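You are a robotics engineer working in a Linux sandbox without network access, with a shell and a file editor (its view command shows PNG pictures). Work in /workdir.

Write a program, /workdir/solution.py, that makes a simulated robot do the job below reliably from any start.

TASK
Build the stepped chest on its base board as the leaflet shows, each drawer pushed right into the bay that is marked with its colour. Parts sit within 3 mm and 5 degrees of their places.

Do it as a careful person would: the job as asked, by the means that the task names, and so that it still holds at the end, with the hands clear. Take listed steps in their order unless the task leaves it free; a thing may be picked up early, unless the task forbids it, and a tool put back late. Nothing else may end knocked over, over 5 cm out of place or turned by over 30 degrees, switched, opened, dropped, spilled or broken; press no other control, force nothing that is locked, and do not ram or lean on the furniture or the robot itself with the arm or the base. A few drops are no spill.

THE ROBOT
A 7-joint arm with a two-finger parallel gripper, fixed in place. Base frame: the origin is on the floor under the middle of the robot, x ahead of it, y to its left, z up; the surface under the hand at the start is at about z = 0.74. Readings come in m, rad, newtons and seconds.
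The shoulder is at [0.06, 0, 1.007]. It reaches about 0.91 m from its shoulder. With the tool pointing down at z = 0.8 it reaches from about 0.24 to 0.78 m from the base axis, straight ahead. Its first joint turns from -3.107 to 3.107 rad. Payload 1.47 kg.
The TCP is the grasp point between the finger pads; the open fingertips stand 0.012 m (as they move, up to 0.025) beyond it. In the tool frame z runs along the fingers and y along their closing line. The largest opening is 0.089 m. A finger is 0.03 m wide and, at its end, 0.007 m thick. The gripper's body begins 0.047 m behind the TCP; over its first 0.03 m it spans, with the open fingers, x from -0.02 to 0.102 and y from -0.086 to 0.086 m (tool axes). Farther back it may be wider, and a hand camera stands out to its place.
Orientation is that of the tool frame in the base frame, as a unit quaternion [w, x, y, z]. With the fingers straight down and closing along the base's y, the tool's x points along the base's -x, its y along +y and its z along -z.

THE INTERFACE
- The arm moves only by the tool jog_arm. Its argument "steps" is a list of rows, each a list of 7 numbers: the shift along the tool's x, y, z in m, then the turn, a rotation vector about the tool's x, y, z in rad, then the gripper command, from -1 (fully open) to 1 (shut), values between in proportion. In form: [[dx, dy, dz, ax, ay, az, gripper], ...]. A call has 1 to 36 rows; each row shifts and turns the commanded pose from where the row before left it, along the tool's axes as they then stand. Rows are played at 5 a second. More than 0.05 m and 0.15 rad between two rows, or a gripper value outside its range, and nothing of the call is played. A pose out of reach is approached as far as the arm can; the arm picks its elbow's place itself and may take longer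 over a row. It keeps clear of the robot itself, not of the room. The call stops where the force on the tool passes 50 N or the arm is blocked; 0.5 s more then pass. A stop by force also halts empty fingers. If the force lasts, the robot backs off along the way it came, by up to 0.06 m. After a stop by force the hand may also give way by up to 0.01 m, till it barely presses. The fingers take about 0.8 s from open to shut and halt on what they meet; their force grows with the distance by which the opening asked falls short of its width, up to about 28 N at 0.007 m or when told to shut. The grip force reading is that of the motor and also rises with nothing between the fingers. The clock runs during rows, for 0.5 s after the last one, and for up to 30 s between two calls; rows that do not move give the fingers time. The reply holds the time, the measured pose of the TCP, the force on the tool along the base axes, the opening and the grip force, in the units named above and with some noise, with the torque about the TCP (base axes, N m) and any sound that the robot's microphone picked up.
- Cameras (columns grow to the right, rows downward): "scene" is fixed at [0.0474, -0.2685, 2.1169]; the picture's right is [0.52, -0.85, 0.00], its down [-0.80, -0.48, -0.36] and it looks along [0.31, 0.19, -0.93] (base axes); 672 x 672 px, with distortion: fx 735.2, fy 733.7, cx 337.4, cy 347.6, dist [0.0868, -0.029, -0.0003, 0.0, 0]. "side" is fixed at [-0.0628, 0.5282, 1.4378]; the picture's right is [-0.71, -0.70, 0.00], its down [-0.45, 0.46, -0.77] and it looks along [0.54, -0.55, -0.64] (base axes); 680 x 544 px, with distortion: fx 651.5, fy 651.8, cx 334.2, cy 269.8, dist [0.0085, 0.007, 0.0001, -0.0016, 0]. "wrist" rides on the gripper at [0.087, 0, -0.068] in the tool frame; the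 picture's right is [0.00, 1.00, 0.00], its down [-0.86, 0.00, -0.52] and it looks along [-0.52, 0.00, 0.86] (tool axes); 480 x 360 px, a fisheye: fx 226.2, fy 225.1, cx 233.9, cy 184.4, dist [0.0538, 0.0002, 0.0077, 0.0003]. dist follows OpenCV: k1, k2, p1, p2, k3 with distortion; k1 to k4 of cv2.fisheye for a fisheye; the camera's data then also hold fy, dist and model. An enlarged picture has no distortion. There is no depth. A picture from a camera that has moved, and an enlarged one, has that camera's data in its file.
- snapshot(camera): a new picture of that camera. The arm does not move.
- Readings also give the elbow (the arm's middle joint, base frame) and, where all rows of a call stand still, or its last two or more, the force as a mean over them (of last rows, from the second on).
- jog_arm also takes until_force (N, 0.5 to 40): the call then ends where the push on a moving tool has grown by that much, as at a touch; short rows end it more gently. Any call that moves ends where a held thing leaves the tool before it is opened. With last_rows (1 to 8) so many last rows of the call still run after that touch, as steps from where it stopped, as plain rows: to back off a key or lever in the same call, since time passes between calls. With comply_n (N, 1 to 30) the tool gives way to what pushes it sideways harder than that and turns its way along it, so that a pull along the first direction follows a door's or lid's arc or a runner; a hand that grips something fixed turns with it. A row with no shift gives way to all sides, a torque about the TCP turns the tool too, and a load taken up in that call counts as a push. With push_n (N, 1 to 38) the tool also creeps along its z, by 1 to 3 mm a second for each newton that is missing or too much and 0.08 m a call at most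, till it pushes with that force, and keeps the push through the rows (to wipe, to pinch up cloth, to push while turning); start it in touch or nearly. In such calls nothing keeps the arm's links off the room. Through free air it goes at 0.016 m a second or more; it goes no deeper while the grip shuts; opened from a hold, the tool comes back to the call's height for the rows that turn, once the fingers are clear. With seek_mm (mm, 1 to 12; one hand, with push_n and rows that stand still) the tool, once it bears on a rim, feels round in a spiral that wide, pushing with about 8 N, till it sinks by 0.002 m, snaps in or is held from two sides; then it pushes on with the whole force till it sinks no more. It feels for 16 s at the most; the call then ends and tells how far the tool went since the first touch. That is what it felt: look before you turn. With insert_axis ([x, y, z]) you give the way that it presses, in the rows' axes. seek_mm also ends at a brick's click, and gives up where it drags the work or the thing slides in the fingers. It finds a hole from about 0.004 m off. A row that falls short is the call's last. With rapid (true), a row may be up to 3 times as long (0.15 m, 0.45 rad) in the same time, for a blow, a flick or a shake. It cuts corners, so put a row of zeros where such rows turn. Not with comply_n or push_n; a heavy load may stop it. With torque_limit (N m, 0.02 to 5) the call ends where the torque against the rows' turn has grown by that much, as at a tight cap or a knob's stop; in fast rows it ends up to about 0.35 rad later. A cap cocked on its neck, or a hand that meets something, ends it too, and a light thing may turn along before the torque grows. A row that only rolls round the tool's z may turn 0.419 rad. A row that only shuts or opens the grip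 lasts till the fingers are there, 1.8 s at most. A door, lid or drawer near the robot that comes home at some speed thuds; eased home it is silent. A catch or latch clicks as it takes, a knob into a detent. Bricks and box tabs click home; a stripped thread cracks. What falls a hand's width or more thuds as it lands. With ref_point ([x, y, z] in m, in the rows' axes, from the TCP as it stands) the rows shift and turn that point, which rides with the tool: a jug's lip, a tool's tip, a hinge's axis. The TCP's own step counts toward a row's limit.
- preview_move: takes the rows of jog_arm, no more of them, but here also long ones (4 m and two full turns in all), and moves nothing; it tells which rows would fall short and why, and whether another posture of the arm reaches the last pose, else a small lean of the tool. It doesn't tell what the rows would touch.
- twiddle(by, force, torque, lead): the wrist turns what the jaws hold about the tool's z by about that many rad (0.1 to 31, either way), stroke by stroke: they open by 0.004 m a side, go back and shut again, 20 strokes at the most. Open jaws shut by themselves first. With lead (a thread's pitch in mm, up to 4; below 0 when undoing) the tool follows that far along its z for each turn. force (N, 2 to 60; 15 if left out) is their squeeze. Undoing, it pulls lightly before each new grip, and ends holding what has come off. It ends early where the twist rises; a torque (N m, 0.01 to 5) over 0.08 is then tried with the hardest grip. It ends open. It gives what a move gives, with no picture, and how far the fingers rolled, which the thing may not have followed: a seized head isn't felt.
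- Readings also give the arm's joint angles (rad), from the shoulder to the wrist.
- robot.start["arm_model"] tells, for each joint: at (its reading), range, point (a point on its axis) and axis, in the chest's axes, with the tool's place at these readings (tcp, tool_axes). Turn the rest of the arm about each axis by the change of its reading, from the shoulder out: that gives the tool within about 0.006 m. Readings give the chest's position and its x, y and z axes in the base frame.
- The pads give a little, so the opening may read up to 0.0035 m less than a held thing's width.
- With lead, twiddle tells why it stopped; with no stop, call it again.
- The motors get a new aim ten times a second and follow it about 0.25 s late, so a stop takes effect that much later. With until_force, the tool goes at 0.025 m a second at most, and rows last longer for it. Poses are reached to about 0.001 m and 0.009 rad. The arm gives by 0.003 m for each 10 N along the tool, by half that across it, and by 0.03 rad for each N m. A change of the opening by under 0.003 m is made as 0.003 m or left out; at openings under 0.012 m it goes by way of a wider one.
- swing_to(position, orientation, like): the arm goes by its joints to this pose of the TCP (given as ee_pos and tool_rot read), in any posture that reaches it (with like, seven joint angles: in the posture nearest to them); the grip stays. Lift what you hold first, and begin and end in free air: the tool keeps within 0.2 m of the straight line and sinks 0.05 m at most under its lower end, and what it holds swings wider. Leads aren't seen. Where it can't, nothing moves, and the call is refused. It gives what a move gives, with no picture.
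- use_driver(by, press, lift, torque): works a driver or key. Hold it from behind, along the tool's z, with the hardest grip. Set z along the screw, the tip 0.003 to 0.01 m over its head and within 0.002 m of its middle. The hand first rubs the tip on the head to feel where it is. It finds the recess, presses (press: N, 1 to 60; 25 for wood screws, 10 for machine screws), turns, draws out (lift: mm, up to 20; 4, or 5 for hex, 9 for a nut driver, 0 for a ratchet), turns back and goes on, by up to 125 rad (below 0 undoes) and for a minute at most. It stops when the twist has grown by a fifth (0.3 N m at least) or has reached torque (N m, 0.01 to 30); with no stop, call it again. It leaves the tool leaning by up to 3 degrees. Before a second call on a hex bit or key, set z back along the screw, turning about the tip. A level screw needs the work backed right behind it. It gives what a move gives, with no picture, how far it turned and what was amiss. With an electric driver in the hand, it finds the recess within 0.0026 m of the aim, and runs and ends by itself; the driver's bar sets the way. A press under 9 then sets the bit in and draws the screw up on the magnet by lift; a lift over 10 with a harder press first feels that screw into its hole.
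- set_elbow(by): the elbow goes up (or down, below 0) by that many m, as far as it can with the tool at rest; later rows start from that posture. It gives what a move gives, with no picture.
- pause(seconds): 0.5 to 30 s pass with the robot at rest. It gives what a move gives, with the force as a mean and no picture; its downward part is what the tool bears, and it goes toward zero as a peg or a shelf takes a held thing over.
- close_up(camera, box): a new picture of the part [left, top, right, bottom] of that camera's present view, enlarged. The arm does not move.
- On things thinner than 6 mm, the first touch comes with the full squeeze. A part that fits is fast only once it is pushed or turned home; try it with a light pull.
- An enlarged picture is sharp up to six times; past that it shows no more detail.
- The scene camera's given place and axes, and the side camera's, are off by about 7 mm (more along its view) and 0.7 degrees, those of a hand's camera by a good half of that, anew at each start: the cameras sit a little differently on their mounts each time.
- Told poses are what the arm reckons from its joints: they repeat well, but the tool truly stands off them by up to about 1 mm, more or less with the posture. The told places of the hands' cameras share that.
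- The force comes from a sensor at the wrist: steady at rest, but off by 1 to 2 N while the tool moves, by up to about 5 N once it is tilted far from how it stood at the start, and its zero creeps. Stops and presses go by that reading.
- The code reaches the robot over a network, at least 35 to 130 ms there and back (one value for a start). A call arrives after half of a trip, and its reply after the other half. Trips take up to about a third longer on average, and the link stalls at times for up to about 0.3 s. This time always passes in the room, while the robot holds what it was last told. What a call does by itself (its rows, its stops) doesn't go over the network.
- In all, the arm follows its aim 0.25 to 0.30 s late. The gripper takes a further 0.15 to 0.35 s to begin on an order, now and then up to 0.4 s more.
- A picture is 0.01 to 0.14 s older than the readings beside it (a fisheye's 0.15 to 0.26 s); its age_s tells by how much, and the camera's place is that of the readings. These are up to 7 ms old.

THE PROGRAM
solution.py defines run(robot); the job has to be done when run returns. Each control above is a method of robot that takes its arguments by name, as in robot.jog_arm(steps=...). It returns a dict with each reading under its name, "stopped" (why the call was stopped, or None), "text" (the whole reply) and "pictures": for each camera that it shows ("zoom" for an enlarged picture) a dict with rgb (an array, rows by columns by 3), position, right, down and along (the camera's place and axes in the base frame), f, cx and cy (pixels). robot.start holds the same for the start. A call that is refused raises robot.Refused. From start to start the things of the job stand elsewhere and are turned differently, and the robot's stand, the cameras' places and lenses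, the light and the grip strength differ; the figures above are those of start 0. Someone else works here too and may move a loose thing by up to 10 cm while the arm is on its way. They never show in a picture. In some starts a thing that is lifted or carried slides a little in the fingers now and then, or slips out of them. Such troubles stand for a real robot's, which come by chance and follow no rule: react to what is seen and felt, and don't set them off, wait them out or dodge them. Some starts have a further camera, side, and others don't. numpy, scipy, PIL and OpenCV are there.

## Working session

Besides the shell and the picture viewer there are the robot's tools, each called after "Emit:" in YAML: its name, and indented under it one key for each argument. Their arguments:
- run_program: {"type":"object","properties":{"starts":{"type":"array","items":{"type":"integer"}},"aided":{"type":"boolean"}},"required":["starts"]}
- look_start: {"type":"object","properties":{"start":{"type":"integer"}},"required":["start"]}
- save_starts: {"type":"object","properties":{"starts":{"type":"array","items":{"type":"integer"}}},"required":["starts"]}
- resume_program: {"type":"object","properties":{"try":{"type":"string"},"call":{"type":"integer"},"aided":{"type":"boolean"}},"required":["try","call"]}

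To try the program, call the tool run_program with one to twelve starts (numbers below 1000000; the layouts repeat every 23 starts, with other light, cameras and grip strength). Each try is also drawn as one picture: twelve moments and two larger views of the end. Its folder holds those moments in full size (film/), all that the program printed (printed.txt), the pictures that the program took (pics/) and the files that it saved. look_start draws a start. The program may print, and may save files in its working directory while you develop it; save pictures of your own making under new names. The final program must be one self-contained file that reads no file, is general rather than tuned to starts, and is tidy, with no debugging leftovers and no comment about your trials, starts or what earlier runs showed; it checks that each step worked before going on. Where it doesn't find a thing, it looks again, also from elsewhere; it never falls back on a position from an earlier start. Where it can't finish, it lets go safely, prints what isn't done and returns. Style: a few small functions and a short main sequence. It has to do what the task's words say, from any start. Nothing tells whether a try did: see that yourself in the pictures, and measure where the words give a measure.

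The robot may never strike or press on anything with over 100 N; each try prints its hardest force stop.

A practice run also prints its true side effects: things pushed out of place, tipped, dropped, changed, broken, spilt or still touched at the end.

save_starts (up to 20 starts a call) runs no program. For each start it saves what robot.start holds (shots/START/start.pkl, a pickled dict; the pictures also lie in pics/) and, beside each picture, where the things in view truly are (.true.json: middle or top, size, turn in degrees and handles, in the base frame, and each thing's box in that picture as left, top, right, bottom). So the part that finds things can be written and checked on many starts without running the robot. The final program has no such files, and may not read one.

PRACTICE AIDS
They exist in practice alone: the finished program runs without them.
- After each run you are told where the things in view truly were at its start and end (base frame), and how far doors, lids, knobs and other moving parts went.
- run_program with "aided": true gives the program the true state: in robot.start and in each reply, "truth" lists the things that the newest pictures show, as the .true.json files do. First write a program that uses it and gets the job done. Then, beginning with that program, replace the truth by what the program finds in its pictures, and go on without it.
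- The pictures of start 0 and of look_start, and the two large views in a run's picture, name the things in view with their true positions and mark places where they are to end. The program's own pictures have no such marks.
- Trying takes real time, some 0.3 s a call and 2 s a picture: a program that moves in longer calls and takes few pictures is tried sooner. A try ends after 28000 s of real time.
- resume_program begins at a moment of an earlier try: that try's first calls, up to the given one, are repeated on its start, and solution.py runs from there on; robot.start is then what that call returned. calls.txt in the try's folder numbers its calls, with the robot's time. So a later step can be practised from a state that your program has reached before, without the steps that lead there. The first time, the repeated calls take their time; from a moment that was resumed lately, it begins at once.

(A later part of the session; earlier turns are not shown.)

```bash
cd /workdir; cat core.py
```

```text
"""Builds the stepped chest with the hand camera: find, grip, measure in the hand, fit, check."""
from contextlib import suppress
import cv2
import numpy as np
from scipy.optimize import least_squares
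from scipy.spatial.transform import Rotation

MM = 1e-3
FULL_OPENING = 88.8
SHOULDER = np.array([0.06, 0, 1.007])


class Trouble(Exception):
    """A step did not work; it may be tried again."""


class OutOfReach(Trouble):
    """The arm does not get to a pose."""


class Unseen(Trouble):
    """The picture does not tell how the part lies in the hand."""


class Restaged(Exception):
    """A part has been put down elsewhere on purpose; the step begins anew."""


class Lost(Exception):
    """The job cannot go on."""


# ---------------------------------------------------------------- poses

def pose(position=(0, 0, 0), rotation=np.eye(3)):
    T = np.eye(4)
    T[:3, :3], T[:3, 3] = rotation, position
    return T


def shift(x=0, y=0, z=0):
    """A translation in millimetres."""
    return pose(np.array([x, y, z]) * MM)


def turn(x=0, y=0, z=0):
    """A rotation by a rotation vector in radians."""
    return pose(rotation=Rotation.from_rotvec([x, y, z]).as_matrix())


def step_pose(step):
    return pose(step[:3]) @ turn(*step[3:6])


def step_between(A, B):
    """Shift and rotation vector that lead from A to B, in A's axes."""
    D = inv(A) @ B
    return np.r_[D[:3, 3], Rotation.from_matrix(D[:3, :3]).as_rotvec()]


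def inv(T):
    return pose(-T[:3, :3].T @ T[:3, 3], T[:3, :3].T)


def apply(T, points):
    return np.asarray(points) @ T[:3, :3].T + T[:3, 3]


def unit(vectors):
    return vectors / (np.linalg.norm(vectors, axis=-1, keepdims=True) + 1e-12)


def wrapped(angle):
    return (angle + np.pi) % (2 * np.pi) - np.pi


def heading(T, axis=0):
    return np.arctan2(T[1, axis], T[0, axis])


def hand(camera_side, lean=0.0):
    """Fingers down, the camera towards that azimuth, the wrist leaning towards the camera."""
    return turn(z=camera_side) @ turn(y=lean) @ turn(x=np.pi)


def tip_length(opening):
    """How far (mm) the fingertips stand beyond the TCP at this opening (mm)."""
    return np.sqrt(55 ** 2 - (opening / 2 - 8.94) ** 2) - 30


def finger_blocks(opening, play=0):
    """The fingers, their links and the gripper's body in the tool frame, from this opening to play mm wider."""
    tip, inner, outer = tip_length(opening), opening / 2 + 0.6, min(opening + play, FULL_OPENING) / 2
    blocks = [(-23, 23, -56, 56, -150, -46)]
    for side in (-1, 1):
        blocks += [(-15, 15, *sorted([side * inner, side * (outer + 8)]), tip - 43, tip),
                   (-9, 9, *sorted([side * inner, side * (outer + 13)]), tip - 43, tip - 7),
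                   (-15, 15, *sorted([side * inner, side * (outer + 42)]), -70, tip - 43)]
    return np.array(blocks).reshape(-1, 3, 2) * MM


def hand_blocks(opening, play=0):
    """The whole hand: the fingers, the camera, the box on its other side and the wrist."""
    rest = [(20, 104, -26, 26, -110, -45), (-58, -20, -36, 36, -124, -83), (-50, 50, -50, 50, -330, -122)]
    return np.concatenate([finger_blocks(opening, play), np.reshape(rest, (-1, 3, 2)) * MM])


def forearm(T):
    """The room that the wrist and the forearm may take up with the tool at T, as a pose and blocks."""
    wrist = apply(T, [0, 0, -0.247])
    run = SHOULDER - wrist
    frame = pose(wrist) @ turn(z=np.arctan2(run[1], run[0])) @ turn(y=-np.arcsin(unit(run)[2]))
    return frame, np.array([[(-0.07, np.linalg.norm(run)), (-0.09, 0.09), (-0.085, 0.085)]])


def box_corners(bounds):
    return np.array(np.meshgrid(*bounds)).reshape(3, -1).T


def boxes(solids):
    """Middles, axes and half sizes of all blocks in a list of (pose, blocks)."""
    listed = [(apply(T, blocks.mean(2)), np.tile(T[:3, :3].T, (len(blocks), 1, 1)), np.ptp(blocks, axis=2) / 2)
              for T, blocks in solids]
    return [np.concatenate(column) for column in zip(*listed)]


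def gap(first, second, enough=20):
    """The least distance (mm, up to enough) between two sets of boxes, by separating axes; below 0 if they overlap."""
    (middle_a, axes_a, half_a), (middle_b, axes_b, half_b) = first, second
    span = (half_a[:, None] @ abs(axes_a)) + (half_b[:, None] @ abs(axes_b))[:, 0]
    i, j = np.nonzero((abs(middle_a[:, None] - middle_b) - span < enough * MM).all(-1))
    a, b = axes_a[i], axes_b[j]
    crossed = np.cross(a[:, :, None], b[:, None]).reshape(-1, 9, 3) + 1e-7
    axes = np.concatenate([a, b, unit(crossed)], 1)
    reach = abs(axes @ a.swapaxes(1, 2)) @ half_a[i, :, None] + abs(axes @ b.swapaxes(1, 2)) @ half_b[j, :, None]
    apart = (abs(axes @ (middle_a[i] - middle_b[j])[..., None]) - reach).max(1)
    return apart.min(initial=enough * MM) / MM


def sweep(A, B, corners, extra_turns=0):
    """Poses about 20 mm apart along straight lines through the corners, turning from A's attitude to B's on the way."""
    swing = wrapped(heading(B, 1) - heading(A, 1)) + 2 * np.pi * extra_turns
    tilt = step_between(turn(z=swing) @ A, B)[3:]
    along = np.r_[0, np.cumsum(np.linalg.norm(np.diff(corners, axis=0), axis=1) + 1e-6)]
    count = int(max(along[-1] / (20 * MM), abs(swing) / 0.15, np.linalg.norm(tilt) / 0.15)) + 1
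    for share in np.arange(count + 1) / count:
        position = [np.interp(share * along[-1], along, values) for values in np.transpose(corners)]
        yield pose(position) @ turn(z=share * swing) @ pose(rotation=A[:3, :3]) @ turn(*share * tilt)


# ---------------------------------------------------------------- the arm

class Arm:
    """Motion in base-frame poses on top of the robot's relative rows."""

    def __init__(self, robot):
        self.robot = robot
        self.model = robot.start["arm_model"]
        self.grip, self.holding = -1.0, 0
        self.dice = np.random.default_rng(0)
        self.read(robot.start, moved_freely=False)

    def read(self, reply, moved_freely=True):
        self.reply = reply
        w, x, y, z = reply["tool_rot"]
        self.pose = pose(reply["ee_pos"], Rotation.from_quat([x, y, z, w]).as_matrix())
        self.opening = reply["grip_width"] / MM
        if moved_freely:
            lag = step_between(self.pose, self.aim)
            moved_freely = np.linalg.norm(lag[:3]) < 1.5 * MM and np.linalg.norm(lag[3:]) < 0.015
        if not moved_freely:
            self.aim = self.pose
        if self.holding and ("left the tool" in str(reply["stopped"]) or self.opening < self.holding - 3):
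            self.holding = 0
            raise Trouble("it slipped out of the fingers")

    def forward(self, joints):
        m, T = self.model, np.eye(4)
        turns = Rotation.from_rotvec(np.array(m["axis"]) * (joints - m["at"])[:, None]).as_matrix()
        for R, point in zip(turns, np.array(m["point"])):
            T = T @ pose(point - R @ point, R)
        return pose(self.reply["chest position"]) @ T @ pose(m["tcp"], np.array(m["tool_axes"]).T)

    def postures(self, T):
        """Sets of joint angles for T that keep clear of the joints' ends, the best first; none if it is out of reach."""
        def cost(q):
            miss = step_between(self.forward(q), T)
            ends = np.maximum(0, [abs(q[6]) - 2.4, q[3] - 2.65, 0.7 - q[3], abs(q[1]) - 1.3])
            return np.r_[miss[:3] * 300, miss[3:] * 100, 2 * ends, 0.1 * q[2], 0.1 * q[4]]
        azimuth = np.arctan2(T[1, 3], T[0, 3] - SHOULDER[0])
        roll = wrapped(azimuth - heading(T))
        low, high = np.array(self.model["range"]).T
        low[2], high[2] = -1.8, 1.8
        seeds = [[azimuth - 0.7 * side, 0.2, 0.7 * side, 1.8, 0, 1.2, 2.4 * side or roll]
                 for side in ((1, -1) if abs(roll) > 2.3 else (0,))]
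        fits = [least_squares(cost, seed, bounds=(low, high), max_nfev=40, ftol=1e-3) for seed in seeds]
        return [fit.x for fit in sorted(fits, key=lambda fit: fit.cost)
                if np.linalg.norm(fit.fun[:6]) < 0.3 and 0.62 < fit.x[3] < 3]

    def reaches(self, *poses):
        return all(map(self.postures, poses))

    def rows(self, targets, speed):
        """Rows along straight lines through the targets, speed mm to a row at most."""
        rows, at = [], self.aim
        for target in targets:
            start, step = at, step_between(at, target)
            count = int(max(np.linalg.norm(step[:3]) / MM / speed, np.linalg.norm(step[3:]) / 0.12)) + 1
            for k in range(1, count + 1):
                following = start @ step_pose(step * k / count)
                rows.append([*map(float, step_between(at, following)), self.grip])
                at = following
        return rows

    def move(self, *targets, speed=30, rest=1, **options):
        """Goes through the targets; returns why it stopped early, or None."""
        rows = self.rows(targets, speed) + [[0] * 6 + [self.grip]] * rest
        for first in range(0, len(rows), 36):
            for row in rows[first:first + 36]:
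                self.aim = self.aim @ step_pose(row)
            reply = self.robot.jog_arm(steps=rows[first:first + 36], **options)
            self.read(reply, moved_freely=not reply["stopped"])
            if reply["stopped"]:
                return reply["stopped"]
        return None

    def go(self, *targets, **options):
        """A move through free air that has to arrive."""
        stopped = self.move(*targets, **options)
        miss = step_between(self.pose, targets[-1])
        if stopped:
            raise Trouble(f"the arm was stopped ({stopped})")
        if np.linalg.norm(miss[:3]) > 4 * MM or np.linalg.norm(miss[3:]) > 0.04:
            raise OutOfReach("the arm fell short")

    def overhead(self, T):
        """The pose above T, clear of the bench and well within reach; above a low pose the hand hangs straight."""
        spoke = (T[:3, 3] - SHOULDER)[:2]
        spoke *= np.clip(np.linalg.norm(spoke), 0.33, 0.55) / np.linalg.norm(spoke)
        attitude = T if T[2, 3] > 1.02 else hand(heading(T, 1) + np.pi / 2)
        return pose([*SHOULDER[:2] + spoke, max(T[2, 3], 1.07)], attitude[:3, :3])

    def winding_at(self, T):
        """How far (rad) the wrist would be wound up at T if the hand turned there the short way round."""
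        wrist, (now, then) = self.reply["joint angles"][6], (np.arctan2(P[1, 3], P[0, 3]) for P in (self.aim, T))
        winding = wrist + wrapped(now - heading(self.aim, 1) - np.pi / 2 - wrist)
        return winding + then - now - wrapped(heading(T, 1) - heading(self.aim, 1))

    def rise(self):
        """Up from the bench. If the arm is too wound up for that, it unwinds on the way, or else first on the spot."""
        self.move(shift(z=25) @ self.aim, self.overhead(self.pose), rest=0)
        for on_the_spot in (False, True, True):
            wrist = self.reply["joint angles"][6]
            if self.pose[2, 3] < 1.02 and on_the_spot:
                self.move(self.aim @ turn(z=-0.1 * wrist), rest=2, until_force=2)
                self.read(self.robot.set_elbow(by=0.1), moved_freely=False)
            if self.pose[2, 3] < 1.02:
                self.move(self.overhead(self.pose) @ turn(z=-0.3 * wrist), rest=2)
        if self.pose[2, 3] < 1.02:
            raise Trouble("the arm cannot rise from there")

    def cross(self, T, like):
        """Up, and across the bench by the joints to the high pose T, in a posture like this one."""
        if self.pose[2, 3] < 1.06:
            self.rise()
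        if not self.swing(T, like):
            middle = pose([0.5, 0, 1.12]) @ hand(0)
            plain = self.postures(middle)[0]
            if not (self.swing(middle, plain) and (self.swing(T, like) or self.swing(T, plain))):
                raise OutOfReach("the arm found no way there")

    def travel(self, T):
        """Across the bench and down to T, warily among the things there; in another posture if the arm falls short."""
        above = self.overhead(T)
        for like in self.postures(T):
            with suppress(OutOfReach):
                self.cross(above, like)
                if T[2, 3] >= 0.92:
                    return self.go(T, rest=2)
                self.go(above @ step_pose(step_between(above, T) * (above[2, 3] - 0.92) / (above[2, 3] - T[2, 3])), rest=0)
                return self.go(T, rest=2, until_force=12)
        raise OutOfReach("a place is out of reach")

    def swing(self, T, like):
        x, y, z, w = Rotation.from_matrix(T[:3, :3]).as_quat()
        try:
            reply = self.robot.swing_to(position=T[:3, 3].tolist(), orientation=[w, x, y, z], like=like.tolist())
        except self.robot.Refused:
            return False
        self.read(reply, moved_freely=False)
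        return True

    def can_follow(self, path):
        """Whether the arm gets through these poses from its present posture."""
        path = [self.aim, *path[:-1:len(path) // 30 + 1], path[-1]]
        rows = [[*map(float, step_between(A, B)), self.grip] for A, B in zip(path, path[1:])]
        try:
            text = self.robot.preview_move(steps=rows)["text"]
        except self.robot.Refused as refusal:
            text = f"fall short {refusal}"
        return "fall short" not in text

    def settle(self, T, point, axis):
        """Brings a point of the tool to its place under T, finely so across the axis, unless it touches on the way.
        The arm moves in small steps, so a slight turn about the point gives it other places to reach."""
        if self.move(T, speed=5, rest=2, until_force=4):
            return
        for attempt in range(14):
            miss, twist = apply(T, point) - apply(self.pose, point), step_between(self.pose, T)[3:]
            miss, slack = miss - axis * (miss @ axis), 1 + attempt / 10
            if np.linalg.norm(twist) < 0.008 * slack:
                if np.linalg.norm(miss) < 0.35 * MM * slack:
                    return
                twist = (twist + self.dice.uniform(-0.004, 0.004, 3)) * (attempt % 3 == 2)
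            self.go(pose(miss) @ self.aim @ pose(point) @ turn(*twist) @ pose(-point), rest=2)

    def glide(self, offset, **options):
        """A straight move by this base-frame offset (mm)."""
        return self.move(shift(*offset) @ self.aim, **options)

    def press(self, offset, speed, force):
        """A glide that ends where it meets this force (N); returns whether it did."""
        before = np.array(self.reply["force"])
        stopped = self.glide(offset, speed=speed, rest=2, until_force=force)
        return bool(stopped) or (before - self.reply["force"]) @ unit(offset) > force

    def set_opening(self, opening, wait=True):
        self.grip, self.holding = float(np.clip(1 - 2 * opening / FULL_OPENING, -1, 1)), 0
        if wait:
            self.move(rest=4)


# ---------------------------------------------------------------- the hand camera

def camera_pose(picture):
    return pose(picture["position"], np.array([picture["right"], picture["down"], picture["along"]]).T)


class View:
    """An enlarged picture with the tool's pose at that moment."""

    def __init__(self, picture, eye):
        self.rgb, self.eye, self.opening = picture["rgb"], eye, eye.arm.opening
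        self.f, self.centre = picture["f"], np.array([picture["cx"], picture["cy"]])
        self.told = camera_pose(picture)
        self.smooth = cv2.GaussianBlur(np.sqrt(self.rgb.astype(np.float32)), (0, 0), 0.7)

    @property
    def camera(self):
        return self.told @ self.eye.error

    @property
    def tool(self):
        return self.told @ inv(self.eye.mount)

    def pixels(self, points, camera=None):
        local = apply(inv(self.camera if camera is None else camera), points)
        return local[..., :2] / np.maximum(local[..., 2:], 1e-3) * self.f + self.centre

    def fingers(self):
        return self.tool, finger_blocks(self.opening) + np.array([-1.4, 1.4]) * MM

    def clear(self):
        """1 where the fingers do not fill the picture."""
        mask = np.ones(self.rgb.shape[:2], np.float32)
        for block in self.fingers()[1]:
            corners = self.pixels(apply(self.tool, box_corners(block)))
            cv2.fillConvexPoly(mask, cv2.convexHull(np.clip(corners, -5000, 5000).astype(np.int32)), 0)
        return mask

    def inside(self, pixels, margin=4):
        return ((pixels > margin) & (pixels < np.array(self.rgb.shape[1::-1]) - 1 - margin)).all(-1)


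def sample(image, pixels):
    flat = pixels.reshape(len(pixels), -1, 2).astype(np.float32)
    values = cv2.remap(image, flat, None, cv2.INTER_LINEAR, borderMode=cv2.BORDER_REPLICATE)
    return values.reshape(pixels.shape[:-1] + image.shape[2:])


class Eye:
    """The hand camera: its told place on the tool as a mean of all readings, and that place's error once it is measured."""

    def __init__(self, arm):
        self.arm, self.lens = arm, arm.robot.start["pictures"]["wrist"]
        self.mount, self.readings = inv(arm.pose) @ camera_pose(self.lens), 1
        self.error = np.eye(4)

    def look(self, points, margin=6):
        """An enlarged picture of these base-frame points."""
        local = apply(inv(self.arm.pose @ self.mount @ self.error), points)
        radius = np.hypot(local[:, 0], local[:, 1]) + 1e-9
        angle = np.arctan2(radius, local[:, 2])
        angle *= 1 + sum(k * angle ** (2 * n + 2) for n, k in enumerate(self.lens["dist"]))
        pixels = local[:, :2] * (angle / radius)[:, None] * self.lens["f"] + [self.lens["cx"], self.lens["cy"]]
        size = np.array(self.lens["rgb"].shape[1::-1])
        low = np.clip(pixels.min(0) - margin, [40, 0], size - [80, 40])
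        high = np.clip(pixels.max(0) + margin, low + 40, size - [40, 0])
        reply = self.arm.robot.close_up(camera="wrist", box=[*map(float, low), *map(float, high)])
        view, self.readings = View(reply["pictures"]["zoom"], self), self.readings + 1
        self.mount = self.mount @ step_pose(step_between(self.arm.pose @ self.mount, view.told) / self.readings)
        return view

    def viewpoint(self, point, distance, orientation, angle=0.0):
        """The tool pose from which the point lies that far off, at that angle from the fingers' direction."""
        sight = np.array([-np.sin(angle), 0, np.cos(angle)]) * distance
        return pose(point) @ orientation @ pose(-sight - self.mount[:3, 3])
```

```bash
cd /workdir; cat skills.py
```

```text
from handling import *


# ---------------------------------------------------------------- the kinds of parts

LEANS = (0, 0.18, 0.35, 0.5, 0.65, 0.8)
FRONT, RIGHT, BACK, LEFT = -np.pi / 2, 0, np.pi / 2, np.pi
SHELF_EDGE = (0, -39.5, 1)


def bay_sides(bench, place):
    """The two uprights of the bay at that place."""
    return [thing for thing in bench.built[:4] if abs((inv(place) @ thing.pose)[0, 3]) < 40 * MM]


def fit_upright(bench, part, place):
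    """The grip is shallower, and with a leaning hand nearer the front, where a taller upright has to be cleared."""
    top = part.shape.size[Z] - 7.5
    depth = 24 if top > ROOFS[1] + 1 else 18
    take(bench, part, place, [pinch((0, -45 * lean, top), depth - 6 * lean, 9, FRONT, lean) for lean in LEANS], 35)
    insert(bench, place, [Thing("base board", BASE, bench.chest)], UP, (0, 0, -12), 12, -1.5)
    let_go(bench.arm, (0, 0, 45))


def fit_panel(bench, part, place):
    take(bench, part, place, [pinch((2, 0, part.shape.size[2]), 16, 4, RIGHT, lean) for lean in LEANS], 40)
    bay = BAYS.index(part.place[0])
    entry, lower = (ROOFS[bay - 1], ROOFS[bay]) if bay else (ROOFS[0], None)
    insert(bench, place, bay_sides(bench, place), UP, (0, 0, 0), entry, -1.5, (0, 45, 0), lower)
    let_go(bench.arm, (0, 0, 45))


def fit_crest(bench, part, place):
    """For the longest reach the hand leans away from its camera, which would otherwise meet the rack."""
    grasps = [pinch((0, 0, 23), 13 - 8 * abs(lean), 6, side, lean)
              for lean in (*LEANS, -0.8, -0.95, -1.05, -1.15) for side in (RIGHT, LEFT)]
    take(bench, part, place, grasps, 30)
    guides = [thing for thing in bench.built if thing.shape is WIDE_TOP]
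    insert(bench, place, guides, UP, (0, 0, -7.5), 7.5, -1.5, (0, 30, 0))
    let_go(bench.arm, (0, 0, 45))


def fit_wide_top(bench, part, place):
    take(bench, part, place, [pinch((0, 25, 8), 7.5, 68.7, FRONT)], 25)
    insert(bench, place, bay_sides(bench, place), UP, (0, 0, 0), 7.5, -1.5)
    let_go(bench.arm, (0, 0, 45))


def press_down(bench, place):
    """Presses on a top board beside its slot, and rubs it about till it sinks if it rides on the tenon."""
    arm, tip = bench.arm, place @ pinch((10, 0, 8), 0, 0, FRONT).pose
    arm.set_opening(0, wait=False)
    arm.go(shift(z=14) @ tip)
    arm.press((0, 0, -15), 2, 3)
    print(f"high {(arm.pose - tip)[2, 3] / MM:.1f}", end=" ")  # DEBUG
    if (arm.pose - tip)[2, 3] > 2.5 * MM:
        arm.move(rest=10, push_n=8, seek_mm=4)
        print(f"sought {(arm.pose - tip)[:3, 3] / MM}", arm.reply["stopped"], end=" ")  # DEBUG
    arm.glide((0, 0, 20), speed=10, rest=0)


def fit_narrow_top(bench, part, place):
    """The taller upright leaves no room for a finger, so the board is set down behind its place and pushed home."""
    arm = bench.arm
    take(bench, part, place, [pinch((0, 50, 8), 11, 57.8, FRONT)], 25)
    insert(bench, place @ shift(y=12.5), bay_sides(bench, place), UP, (0, 0, 0), 12, 7.5, (14, 0, 0))
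    let_go(arm, (0, 0, 20))
    pusher = place @ pinch((2, 46.9 + 15 - 1, 8), 10, 24, FRONT).pose
    arm.go(pusher @ shift(-23, 0, -22), rest=0)
    arm.set_opening(24)
    arm.go(pusher @ shift(-23), speed=10)
    arm.move(pusher, speed=2, until_force=3, rest=2)
    arm.go(pusher @ shift(-5), pusher @ shift(-5, 0, -30), rest=0)
    press_down(bench, place)
    arm.go(pusher @ shift(-5, 0, -45), rest=2)


def push_home(bench, part, place, face, distance):
    """Pushes a part's point face (mm) to its place with the edges of the fingertips.
    At the finished chest the hand leans more, to clear the knobs above."""
    arm, out = bench.arm, bench.chest[:3, :3] @ OUT
    pusher = place @ corner_pinch(face, 20, FRONT, 0.25 if bench.wanted else 0.33).pose
    start = shift(*out * (distance + 22)) @ pusher
    if np.linalg.norm((arm.pose - start)[:3, 3]) > 35 * MM:
        arm.set_opening(20, wait=False)
        arm.travel(start)
    arm.go(start, speed=15, rest=0)
    arm.set_opening(20)
    left = (arm.pose - pusher)[:3, 3] @ out / MM
    for force, enough in ((2.5, 1.2), (2.5, 1.2), (5, 2.5)):
        if left > enough:
            arm.press(-out * left, 3, force)
            left = (arm.pose - pusher)[:3, 3] @ out / MM
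            print(f"push {left:.1f}", *[np.round(arm.reply["force"])] * bool(arm.reply["stopped"]), end=" ")  # DEBUG
    arm.go(shift(*out * (30 + max(left, 0))) @ pusher, speed=10, rest=0)
    arm.set_opening(70)
    if left > 3:
        bench.stock.insert(0, Thing(part.name, part.shape, shift(*out * left) @ place))
        raise Trouble("it does not slide home")


def sticking_out(bench, part, place):
    """How far (mm) such a part sticks out of its bay, if one lies there; it then leaves the stock."""
    for thing in bench.find(part.name):
        for T in part.shape.alike(thing.pose):
            x, y, z, *turns = step_between(place, T) / MM
            if -62 < y < 3 and np.hypot(x, z) < 4 and np.linalg.norm(turns) < 100:
                bench.forget(thing)
                return -y
    return None


def fit_shelf(bench, part, place):
    distance = sticking_out(bench, part, place)
    if distance is None:
        distance = 20
        take(bench, part, place, [corner_pinch((0, -25.5, -2), 52.8, FRONT, 0.25)], 25)
        insert(bench, place @ shift(z=0.3), bay_sides(bench, place), OUT, (0, 39.5, 3), 80, distance)
        let_go(bench.arm, bench.chest[:3, :3] @ OUT * 25)
    push_home(bench, part, place, SHELF_EDGE, distance)


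def fit_drawer(bench, part, place):
    """The fingertips push beside the knob, at a height where the hand clears the boards above."""
    distance, lowest = sticking_out(bench, part, place), part.place[2] == 0
    if distance is None:
        distance = 40 if lowest else 25
        take(bench, part, place, [corner_pinch((0, 19, 15), 46.6, FRONT, 0.25)], 30)
        insert(bench, place @ shift(z=3), bay_sides(bench, place), OUT, (0, 78, 0), 80, distance)
        let_go(bench.arm, bench.chest[:3, :3] @ OUT * 40)
    push_home(bench, part, place, (0, 0, 28 if lowest and part.place[0] < BAYS[2] else 12), distance)


# ---------------------------------------------------------------- the job

def offset_from(place, shape, T):
    """How far (mm) the corners of the shape at T are from their places."""
    corners = apply(place, shape.corners)
    return min(np.linalg.norm(apply(P, shape.corners) - corners, axis=1).max() for P in shape.alike(T)) / MM


def borne_out(bench, shape, place, views):
    """Whether the pictures show the shape in that place."""
    T, support = refine(views, shape, place, (0.7, 0.5, 0.3, 3, 3, 10) if shape is SHELF else (1, 1, 2, 20, 20, 20),
                        (2, 1.2, 0.7, 0.7), bench.solids())
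    print(f"ok {support:.2f} {offset_from(place, shape, T):.1f}", end=" ")  # DEBUG
    needed = 0.85 if shape in (NARROW_TOP, WIDE_TOP) else FAMILIAR if len(views) > 1 else LIKELY
    return support > needed and offset_from(place, shape, T) < 3


def in_place(bench, part, place):
    """Looks whether the part sits in its place, in doubt from all sides. A drawer is told by the colour of its front;
    the panels and the crest, which the hand sees edge-on, are also looked at from behind."""
    corners = apply(place, part.shape.corners)
    views = [bench.eye.look(corners, 10)]
    if part.shape is DRAWER:
        differences = np.linalg.norm(bench.marks - colour_along(views, place, (-20, 0, 8), (20, 0, 8)), axis=1)
        print(differences.round(), end="")  # DEBUG
        return DRAWER_NAMES[differences.argmin()] == part.name
    if part.fit in (fit_panel, fit_crest):
        bench.arm.travel(bench.eye.viewpoint(corners.mean(0), 0.27, hand(heading(place) + BACK), 0.55))
        views.append(bench.eye.look(corners, 10))
    return (all(borne_out(bench, part.shape, place, [view]) for view in views)
            or borne_out(bench, part.shape, place, bench.close_views(part.shape, place)))


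def already_there(bench, part, place):
    """Whether a part that got away has dropped right into its place; it then leaves the stock."""
    for thing in bench.find(part.name):
        if offset_from(place, part.shape, thing.pose) < 2.5:
            bench.forget(thing)
            return True
    return False


def back_off(bench):
    """After a mishap: puts down what is still held, or takes the empty fingers away and looks round there."""
    arm = bench.arm
    bench.last_seen = arm.pose[:3, 3]
    if arm.holding:
        return unload(bench, neatly=arm.dice.random() < 0.7)
    arm.set_opening(arm.opening + 8)
    arm.move(arm.aim @ shift(z=-30), speed=10, until_force=10)
    arm.set_opening(FULL_OPENING, wait=False)
    bench.hunt(bench.last_seen, SURE)


def try_to_fit(bench, part, place):
    """Returns whether the part is then seen in its place; if not, it is looked for from all sides."""
    part.fit(bench, part, place)
    if in_place(bench, part, place):
        return True
    print(f"\n!! {part.name}: not seen in place @{bench.arm.robot.n}  ", end=" ")  # DEBUG
    print(f"The {part.name} is not seen in its place.")
    back_off(bench)
    if bench.lacks(part.name):
        bench.examine(part.name, part.shape, place)
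    return False


def fit(bench, part):
    """Fits one part, and tries again from wherever it has got to if that goes wrong."""
    place, trouble = bench.chest @ shift(*part.place), None
    for _ in range(20):
        try:
            if trouble:
                back_off(bench)
            trouble = None
            if already_there(bench, part, place) or try_to_fit(bench, part, place):
                bench.wanted.remove(part)
                bench.built.append(Thing(part.name, part.shape, place))
                return
        except Restaged:
            continue
        except (Trouble, bench.arm.robot.Refused) as reason:
            trouble = reason
            print(f"Trouble with the {part.name}: {reason}.")
            print(f"\n!! {part.name}: {trouble} @{bench.arm.robot.n} w{bench.arm.opening:.1f}", (apply(inv(bench.chest), bench.arm.pose[:3, 3]) * 1e3).round(), end=" ")  # DEBUG
    raise Lost(trouble or "it is not seen in its place")


PLAN = [Part(name, shape, (x, 0, 0), fit_upright) for (name, shape), x in zip(UPRIGHTS.items(), COLUMNS)]
PLAN += [Part(name, shape, (x, 37.3, 0), fit_panel) for (name, shape), x in zip(PANELS.items(), BAYS)]
PLAN += [Part("narrow top board", NARROW_TOP, (BAYS[bay] + 5.55, 0, ROOFS[bay]), fit_narrow_top) for bay in (2, 1)]
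PLAN += [Part("wide top board", WIDE_TOP, (BAYS[0], 0, ROOFS[0]), fit_wide_top)]
PLAN += [Part("shelf board", SHELF, (BAYS[bay], -4.5, ROOFS[level]), fit_shelf) for bay, level in ((0, 2), (0, 1), (1, 2))]
PLAN += [Part(name, DRAWER, (BAYS[bay], -42.7, z), fit_drawer)
         for bay, name in enumerate(DRAWER_NAMES) for z in FLOORS[:3 - bay]]
PLAN += [Part("crest strip", CREST, (BAYS[0], 28, ROOFS[0] + 8), fit_crest)]


def look_over(bench):
    """Pushes the shelves home once more, since a drawer can drag its shelf along,
    and then each drawer that is seen to have crept out of its bay."""
    front = apply(bench.chest, box_corners([(-95, 95), (-62, -40), (0, 130)]) * MM)
    stand = bench.eye.viewpoint(front.mean(0), 0.25, pose(rotation=bench.chest[:3, :3]) @ hand(FRONT, 0.45), 0.25)
    shelves, drawers = ([pair for pair in zip(PLAN, bench.built) if pair[0].shape is shape] for shape in (SHELF, DRAWER))
    for part, shelf in shelves:
        try:
            push_home(bench, part, shelf.pose, SHELF_EDGE, 8)
        except OutOfReach as reason:
            print(f"Not done: the second push on a {part.name}, since {reason}.")
    bench.arm.travel(stand)
    view = bench.eye.look(front)
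    for part, drawer in drawers:
        T, support = best_of(refine([view], DRAWER, drawer.pose @ shift(y=-out), (0.7, 3, 0.3, 3, 3, 10),
                                    blockers=bench.solids(drawer)) for out in (0, 4, 8))
        print(f"out {(inv(T) @ drawer.pose)[Y, 3] / MM:.1f} {support:.2f}", end=" ")  # DEBUG
        if support > LIKELY and (inv(T) @ drawer.pose)[Y, 3] > 3.5 * MM:
            bench.stock.append(drawer._replace(pose=T))
            fit_drawer(bench, part, drawer.pose)


def finish(bench):
    """Puts down what the hand still holds and takes the hand clear."""
    arm = bench.arm
    with suppress(Trouble, Lost, arm.robot.Refused):
        if arm.holding:
            unload(bench, neatly=False)
    with suppress(Trouble, arm.robot.Refused):
        if arm.holding:
            arm.glide((0, 0, -300), speed=5, until_force=4)
            let_go(arm, (0, 0, 30))
        arm.travel(pose([0.42, 0, 1.1]) @ hand(0))


def run(robot):
    bench = Bench(Arm(robot), PLAN)
    try:
        bench.take_stock()
        for part in PLAN:
            fit(bench, part)
        look_over(bench)
    except (Trouble, Restaged, Lost, robot.Refused) as reason:
        print(f"Stopped: {reason}.")
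        print("Not done:", ", ".join(part.name for part in bench.wanted) or "the last check of the drawers")
    finish(bench)
```

```bash
cd /workdir; sed -n 1,290p handling.py
```

```text
from bench import *


# ---------------------------------------------------------------- gripping

Grasp = namedtuple("Grasp", "pose width")
PLAY = 12
SINKING = 12  # mm; how far a carried part is allowed to slide down in the fingers
UP, OUT = (0, 0, 1), (0, -1, 0)
HAND_ROOM = np.array([[(-55, 55), (-55, 55), (60, 250)]]) * MM
GAINS = []  # DEBUG
NUDGES = ((0, 0), (0, 0), (0, 1), (0, -1), (1.4, 0), (-1.4, 0),
          (1.4, 1.2), (-1.4, -1.2), (1.4, -1.2), (-1.4, 1.2), (2.8, 0), (-2.8, 0))
LEVEL_FORCES = (1.6, 2.2)  # N; little more would tip the carcass
THIN_FORCES = (3, 10)  # N; a thin part that meets a rim with more would pivot between the pads
CLEARLY, FAINTLY = 1.7, 0.9  # the gain in evidence that a slide needs to be believed
SLIDES = ((0.94, ([0], (-3, 1, 5), np.linspace(-0.2, 0.2, 5))),
          (0.87, (range(-12, 13, 6), (-4, 2, 8), np.linspace(-0.15, 0.15, 4))),
          (0.7, ((-6, 0, 6), (0, 6, 12), np.linspace(-0.55, 0.55, 11))))


def pinch(at, depth, width, camera_side, lean=0.0):
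    """A grasp from above whose fingers cross the point at (mm) and end depth beyond it."""
    return Grasp(shift(*at) @ hand(camera_side, lean) @ shift(z=depth - tip_length(width)), width)


def corner_pinch(at, width, camera_side, lean):
    """A grasp that has the fingertips' corners away from the camera at that point (mm)."""
    return Grasp(shift(*at) @ hand(camera_side, lean) @ shift(15, 0, -tip_length(width)), width)


def rising(T):
    """The steepest way up in the plane of the pads, with the tool at T."""
    return unit([0, 0, 1] - T[2, 1] * T[:3, 1])


def can_grasp(bench, T, grasp, but=None, play=PLAY):
    """Whether the hand has room and reach to come down to this grasp on a part at T."""
    P, blocks, obstacles = T @ grasp.pose, hand_blocks(grasp.width, play), boxes(bench.solids(but))
    if P[2, 2] > -0.35 or abs(P[2, 1]) > 0.8 or gap(boxes([(P, blocks), forearm(P)]), obstacles) < 0:
        return False
    if any((abs(step_between(P, Q)) < np.repeat([8 * MM, 0.1], 3)).all() for Q in bench.failed):
        return False
    above = shift(*rising(P) * 50) @ P
    high = bench.arm.overhead(above)
    path = [shift(*rising(P) * 25) @ P, *sweep(above, high, [above[:3, 3], high[:3, 3]])]
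    return gap(boxes([(Q, blocks) for Q in path]), obstacles) > 0 and bench.arm.reaches(P, above)


def deepest(tip, blocks, obstacles):
    """How far (mm) the hand can go on along its fingers from the pose tip."""
    depth = 0
    for step in (1.5, 11, 5.5, 2.8, 1.4, 0.7, 0.35):
        if gap(boxes([(tip @ shift(z=depth + step), blocks)]), obstacles) > 0.3:
            depth += step
        elif not depth:
            break
    return depth


def grasps_on(shape, T, solids):
    """Grasps across the shape's handles that the hand has room for with the part at T, the firmest first."""
    obstacles, weight, found = boxes(solids + [(T, shape.blocks)]), np.ptp(shape.blocks[0], axis=1).prod() / MM ** 3, []
    for block, axis in shape.handles:
        bounds, size = shape.blocks[block], np.ptp(shape.blocks[block], axis=1) / MM
        width, blocks = size[axis], hand_blocks(size[axis], PLAY)
        if width > FULL_OPENING - 6 or abs(T[2, axis]) > 0.75:
            continue
        face = box_corners([np.linspace(*bounds[k], 50) if k != axis else bounds[k].mean() for k in range(3)])
        down = unit(T[2, axis] * np.eye(3)[axis] - T[2, :3])
        for closing, lean in product((np.eye(3)[axis], -np.eye(3)[axis]), np.arange(-1.2, 1.21, 0.2)):
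            frame = pose(bounds.mean(1), np.c_[np.cross(closing, down), closing, down]) @ turn(y=lean)
            points, middle = apply(inv(frame), face)[:, ::2] / MM, apply(inv(frame), shape.middle)[::2] / MM
            for across in np.linspace(points[:, 0].min() - 10, points[:, 0].max() + 10, 15):
                under = points[abs(points[:, 0] - across) < 14.5]
                tip = frame @ shift(across, 0, under[:, 1].min() - tip_length(width))
                most = deepest(T @ tip, blocks, obstacles)
                for depth in {most, min(most, 10)}:
                    patch = under[under[:, 1] < under[:, 1].min() + depth]
                    if len(patch) / len(face) * size.prod() / width > 8:
                        spread = np.linalg.norm(patch - patch.mean(0), axis=1).mean()
                        firmness = spread / (1 + weight * np.linalg.norm(patch.mean(0) - middle) / 4e6)
                        found.append((min(firmness, 5) * (1 - 0.15 * abs(lean)), Grasp(tip @ shift(z=depth), width)))
    return [grasp for _, grasp in sorted(found, key=lambda entry: -entry[0])]


def grip(bench, thing, T, grasp):
    """Looks closely at the thing, which lies at T, and grips it; fingertips that end near the mat feel for it.
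    A thin part is seen edge-on here, which tells little about its place along the pads."""
    arm = bench.arm
    up, upright, closing = rising(T @ grasp.pose), abs(T[2, :3]) > 0.7, abs(grasp.pose[:3, 1]) > 0.7
    bench.failed.append(T @ grasp.pose)
    arm.set_opening(grasp.width + PLAY, wait=False)
    arm.travel(shift(*up * 50) @ T @ grasp.pose)
    view = bench.eye.look(apply(T, thing.shape.corners), 10)
    spread = np.r_[np.select([upright, closing], [0.5, 3], 0.5 if grasp.width < 7 else 3), np.where(upright, 20, 1)]
    guesses = [shift(*(T @ grasp.pose)[:3, 1] * aside) @ T for aside in (0, 2.5, -2.5)]
    T, support = best_of(refine([view], thing.shape, P, spread, blockers=bench.solids(thing)) for P in guesses)
    print(f"{thing.name[:9]} {support:.2f}", end=" ")  # DEBUG
    if support < 0.42:
        raise Trouble("it is not where it was")
    bench.forget(thing)
    if thing.name in UPRIGHTS:
        other, _ = refine([view], thing.shape, T @ turn(z=np.pi), spread, blockers=bench.solids())
        if evidence(view, thing.shape, other, bench.solids()) > evidence(view, thing.shape, T, bench.solids()) + 1.2:
            bench.stock.insert(0, thing._replace(pose=other))
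            raise Trouble("it faces the other way")
    bench.homes = [home._replace(pose=T) if np.allclose(home.pose, thing.pose) else home for home in bench.homes]
    arm.go(shift(*up * 30) @ T @ grasp.pose, rest=0)
    arm.move(T @ grasp.pose, speed=10, until_force=8)
    if np.linalg.norm((arm.pose - T @ grasp.pose)[:3, 3]) > 3 * MM:
        raise Trouble("the fingers met something")
    if gap(boxes([(arm.pose, finger_blocks(grasp.width))]), boxes(bench.solids()[:1])) < 2:
        arm.set_opening(grasp.width + 5)
        arm.press((0, 0, -3), 1, 2)
    arm.set_opening(grasp.width - 8)
    if abs(arm.opening - grasp.width) > 0.8: print(f"w{arm.opening - grasp.width:.1f}", end=" ")  # DEBUG
    if abs(arm.opening - grasp.width) > 2.5:
        raise Trouble("the fingers did not close on it")
    bench.failed.pop()
    arm.holding = arm.opening
    along_pads = step_between(arm.pose, T @ grasp.pose) * (1, 0, 1, 0, 1, 0)
    bench.load = thing._replace(pose=step_pose(along_pads) @ inv(grasp.pose))


def lift(arm, height):
    arm.go(shift(*rising(arm.aim) * height) @ arm.aim, speed=10, rest=0, until_force=15)


def let_go(arm, away):
    arm.set_opening(arm.opening + 8)
    arm.glide(away, speed=10, rest=2)


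# ---------------------------------------------------------------- carrying and putting in

def laden_hand(bench, T, sunk=0):
    """The solids of the hand, the forearm and the held part with the tool at T, if the part has sunk that far (mm)."""
    _, shape, held = bench.load
    return [(T, hand_blocks(bench.arm.opening)), forearm(T)] + [(shift(z=-z) @ T @ held, shape.blocks) for z in {0, sunk}]


def routes(bench, T):
    """Tool paths that take the held part clear of everything to the tool pose T, low and short ones first.
    With each, whether it turns the hand the long way round, which unwinds the wrist."""
    arm, (_, shape, held) = bench.arm, bench.load
    obstacles, middle = boxes(bench.solids()), pose(apply(held, shape.middle))
    A, B = arm.aim @ middle, T @ middle
    start, end, options, blocked = A[:3, 3], B[:3, 3], [], set()
    winding = arm.winding_at(T)
    unwinding, detour = 1 if winding > 0 else -1, 0.4 if abs(winding) < 3.3 else -0.4
    vias = [(start + end) / 2] + [apply(bench.chest, np.array([x, y, 0]) * MM)
                                  for x in range(-300, 301, 50) for y in range(-130, 171, 50)]
    for via, rise, hop, long_way in product(vias, np.arange(0, 0.22, 0.02), (0, 0.03, 0.07), (False, True)):
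        low = start[2] + rise
        high = max(low, end[2]) + hop
        risk = sum(np.linalg.norm((via - point)[:2]) * (1 + 8 * (height - bench.floor))
                   for point, height in ((start, low), (end, high)))
        corners = [(*start[:2], low), (*via[:2], low), (*via[:2], high), (*end[:2], high)]
        options.append((risk + 4 * (high - start[2]) + detour * long_way, corners, long_way))
    for _, corners, long_way in sorted(options, key=lambda option: option[0]):
        path = []
        for P in sweep(A, B, corners, unwinding * long_way):
            path.append(P @ inv(middle))
            cell = tuple(np.rint(P[:3] * [4, 4, 4, 70]).flat)
            if cell in blocked or gap(boxes(laden_hand(bench, path[-1], SINKING)), obstacles) < 11:
                blocked.add(cell)
                break
        else:
            yield long_way, path + [T]


def best_route(bench, T):
    """The first of the routes that the arm can follow, or None."""
    tries = {False: 0, True: 0}
    import time; t = time.process_time()  # DEBUG
    for long_way, path in routes(bench, T):
        tries[long_way] += 1
        if tries[long_way] <= 4 and bench.arm.can_follow(path):
            print(f"c{len(path)}h{(path[0] - bench.arm.aim)[2, 3] * 1e3:.0f}" + "long" * long_way + f"t{time.process_time() - t:.0f}" * (time.process_time() - t > 2), end=" ")  # DEBUG
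            return path
        if min(tries.values()) >= 4:
            break
    print("carry high", end=" ")  # DEBUG
    return None


def carry(bench, T):
    """Takes the held part to the tool pose T. Since it may have sunk in the fingers, the last of the way down is felt."""
    arm, above = bench.arm, shift(z=SINKING) @ T
    path = best_route(bench, above)
    if path:
        arm.go(*path, rest=0)
    else:
        arm.travel(above)
    if arm.press((0, 0, -SINKING), 5, 3.5):
        print("touched", end=" ")  # DEBUG
        arm.glide((0, 0, SINKING), rest=2)


def tip_up(bench):
    """Stands the held upright up about its foot, which stays low, since it would droop if it were lifted lying.
    Returns whether there was room for that."""
    arm, (_, shape, held) = bench.arm, bench.load
    T = arm.aim @ held
    tilt = Rotation.align_vectors(UP, T[:3, Z])[0].as_rotvec()
    foot = apply(T, [0, 0, shape.corners[:, Z].min()])
    arc = [pose(foot) @ turn(*tilt * share) @ pose(-foot) @ arm.aim for share in np.linspace(0, 1, 13)]
    for path in ([shift(z=rise) @ P for P in arc] for rise in (3, 12, 25)):
        if gap(boxes([solid for P in path[1:] for solid in laden_hand(bench, P)]), boxes(bench.solids())) > 1:
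            print("tip", round((path[0] - arm.aim)[2, 3] / MM), end=" ")  # DEBUG
            if arm.can_follow(path):
                arm.go(*path, speed=15, rest=0)
                return True
    print("no tip", end=" ")  # DEBUG
    return False


def measure_held(bench, gain):
    """Looks how the part lies in the hand and returns its pose in the tool frame. It may have sunk or turned between
    the pads; a slide to the side is rarer, and has to show more clearly."""
    _, shape, held = bench.load
    view = bench.eye.look(apply(bench.arm.pose @ held, shape.corners), 14)
    pivot = np.clip(apply(inv(held), [0, 0, 15 * MM]), shape.corners.min(0), shape.corners.max(0))
    known, across, down = view.tool @ held, view.tool[:3, 1], -rising(view.tool)
    pads = pose(apply(known, pivot), np.c_[np.cross(across, down), across, down])
    _, closing, sinking = abs(inv(pads) @ known)[:3, :3] > 0.7

    def fitted(T, play, reaches=(1.5, 1, 0.7, 0.5, 0.5)):
        spread = np.r_[np.select([closing, sinking], [0.5, play], min(play, 1)), np.where(closing, 10 * play, 4 + 4 * play)]
        T, support = refine([view], shape, T, spread, reaches, bench.solids(), pivot)
        sideways = apply(inv(pads) @ T, pivot)[X] / MM
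        return T, evidence(view, shape, T, bench.solids()) - min(0.07 * sideways ** 2, 2.5), support
    T, merit, support = fitted(known, 0.6)
    print(f"held {support:.2f}", end=" ")  # DEBUG
    for enough, slides in SLIDES:
        if support < enough:
            starts = [pads @ shift(x, 0, z) @ turn(y=tilt) @ inv(pads) @ known for x, z, tilt in product(*slides)]
            rough = sorted((fitted(P, 4, (4, 3, 2, 1.2)) for P in starts), key=lambda fit: -fit[1])
            slid = best_of(fitted(fit[0], 2) for fit in rough[:4])
            GAINS.append((merit, slid[1]))  # DEBUG
            if slid[1] > merit + gain:
                T, merit, support = slid
                print(f"SLID {support:.2f} g{GAINS[-1][1] - GAINS[-1][0]:.1f}", step_between(known, T) * 1e3, end=" ")  # DEBUG
    if support < 0.45:
        raise Unseen("it is not seen in the hand")
    return inv(view.tool) @ T


def measure_guides(bench, guides, point):
    """How far the things that guide the held part stand off their places, at that base-frame point."""
    view = bench.eye.look(point + box_corners([(-42, 42)] * 2 + [(-12, 12)]) * MM, 0)
    offsets, weights = [np.zeros(3)], [0.1]
    for guide in guides:
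        blockers = [(view.tool @ bench.load.pose, bench.load.shape.blocks)] + bench.solids(guide)
        T, support = refine([view], guide.shape, guide.pose, (0.7, 0.7, 0.5, 3, 3, 6), (2, 1.2, 0.7, 0.5, 0.5), blockers)
        offsets.append(apply(T @ inv(guide.pose), point) - point)
        weights.append(support)
    return pose(np.average(offsets, axis=0, weights=weights))


def line_up(bench, stand, mouth, lead, way):
    """Brings the held part from the stand to the mouth, and looks there whether it has slid meanwhile; if it seems so,
    it is measured anew at the stand, against a plainer background. Returns its pose in the hand."""
    arm = bench.arm
    for last in (False, False, True):
        held = bench.load.pose
        arm.go(shift(*way * 8) @ mouth @ inv(held), rest=0)
        arm.settle(mouth @ inv(held), apply(held, lead), way)
        if last or np.linalg.norm(apply(measure_held(bench, CLEARLY), lead) - apply(held, lead)) < 0.8 * MM:
            return held
        print("again", end=" ")  # DEBUG
        arm.go(shift(*way * 8) @ arm.aim, stand @ inv(held), speed=15, rest=2)
        bench.load = bench.load._replace(pose=measure_held(bench, FAINTLY))


def insert(bench, place, guides, axis, lead, entry, stop, aside=(0, 0, 0), lower=None):
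    """Moves the held part in against the axis until it is stop (mm) short of its place. Its point lead meets the guides
    entry (mm) short of the place, and a lower guide, if any, that far short. It is first measured that far aside."""
    arm, axis = bench.arm, np.array(axis)
    way, lead, tail = place[:3, :3] @ axis, np.array(lead) * MM, (lead + axis * (entry - stop)) * MM
    mouth, stand = apply(place @ shift(*axis * entry), lead), place @ shift(*axis * (entry + 14) + aside)
    gentle, firm = LEVEL_FORCES if abs(way[2]) < 0.5 else THIN_FORCES if arm.opening < 7 else (5, 10)
    stages = [(max(entry - 5, stop), 1.5, gentle)] + ([(lower + 3, 4, firm), (lower - 5, 1.5, gentle)] if lower else [])
    carry(bench, stand @ inv(bench.load.pose))
    for attempt, nudge in enumerate(NUDGES):
        held, closing = measure_held(bench, FAINTLY if attempt == 1 else CLEARLY), arm.pose[:3, 1]
        bench.load = bench.load._replace(pose=held)
        goal = shift(*np.dot(nudge, [np.cross(way, closing), closing])) @ measure_guides(bench, guides, mouth) @ place
        room = gap(boxes([(goal @ shift(*axis * stop) @ inv(held), hand_blocks(arm.opening))]), boxes(bench.solids()))
```

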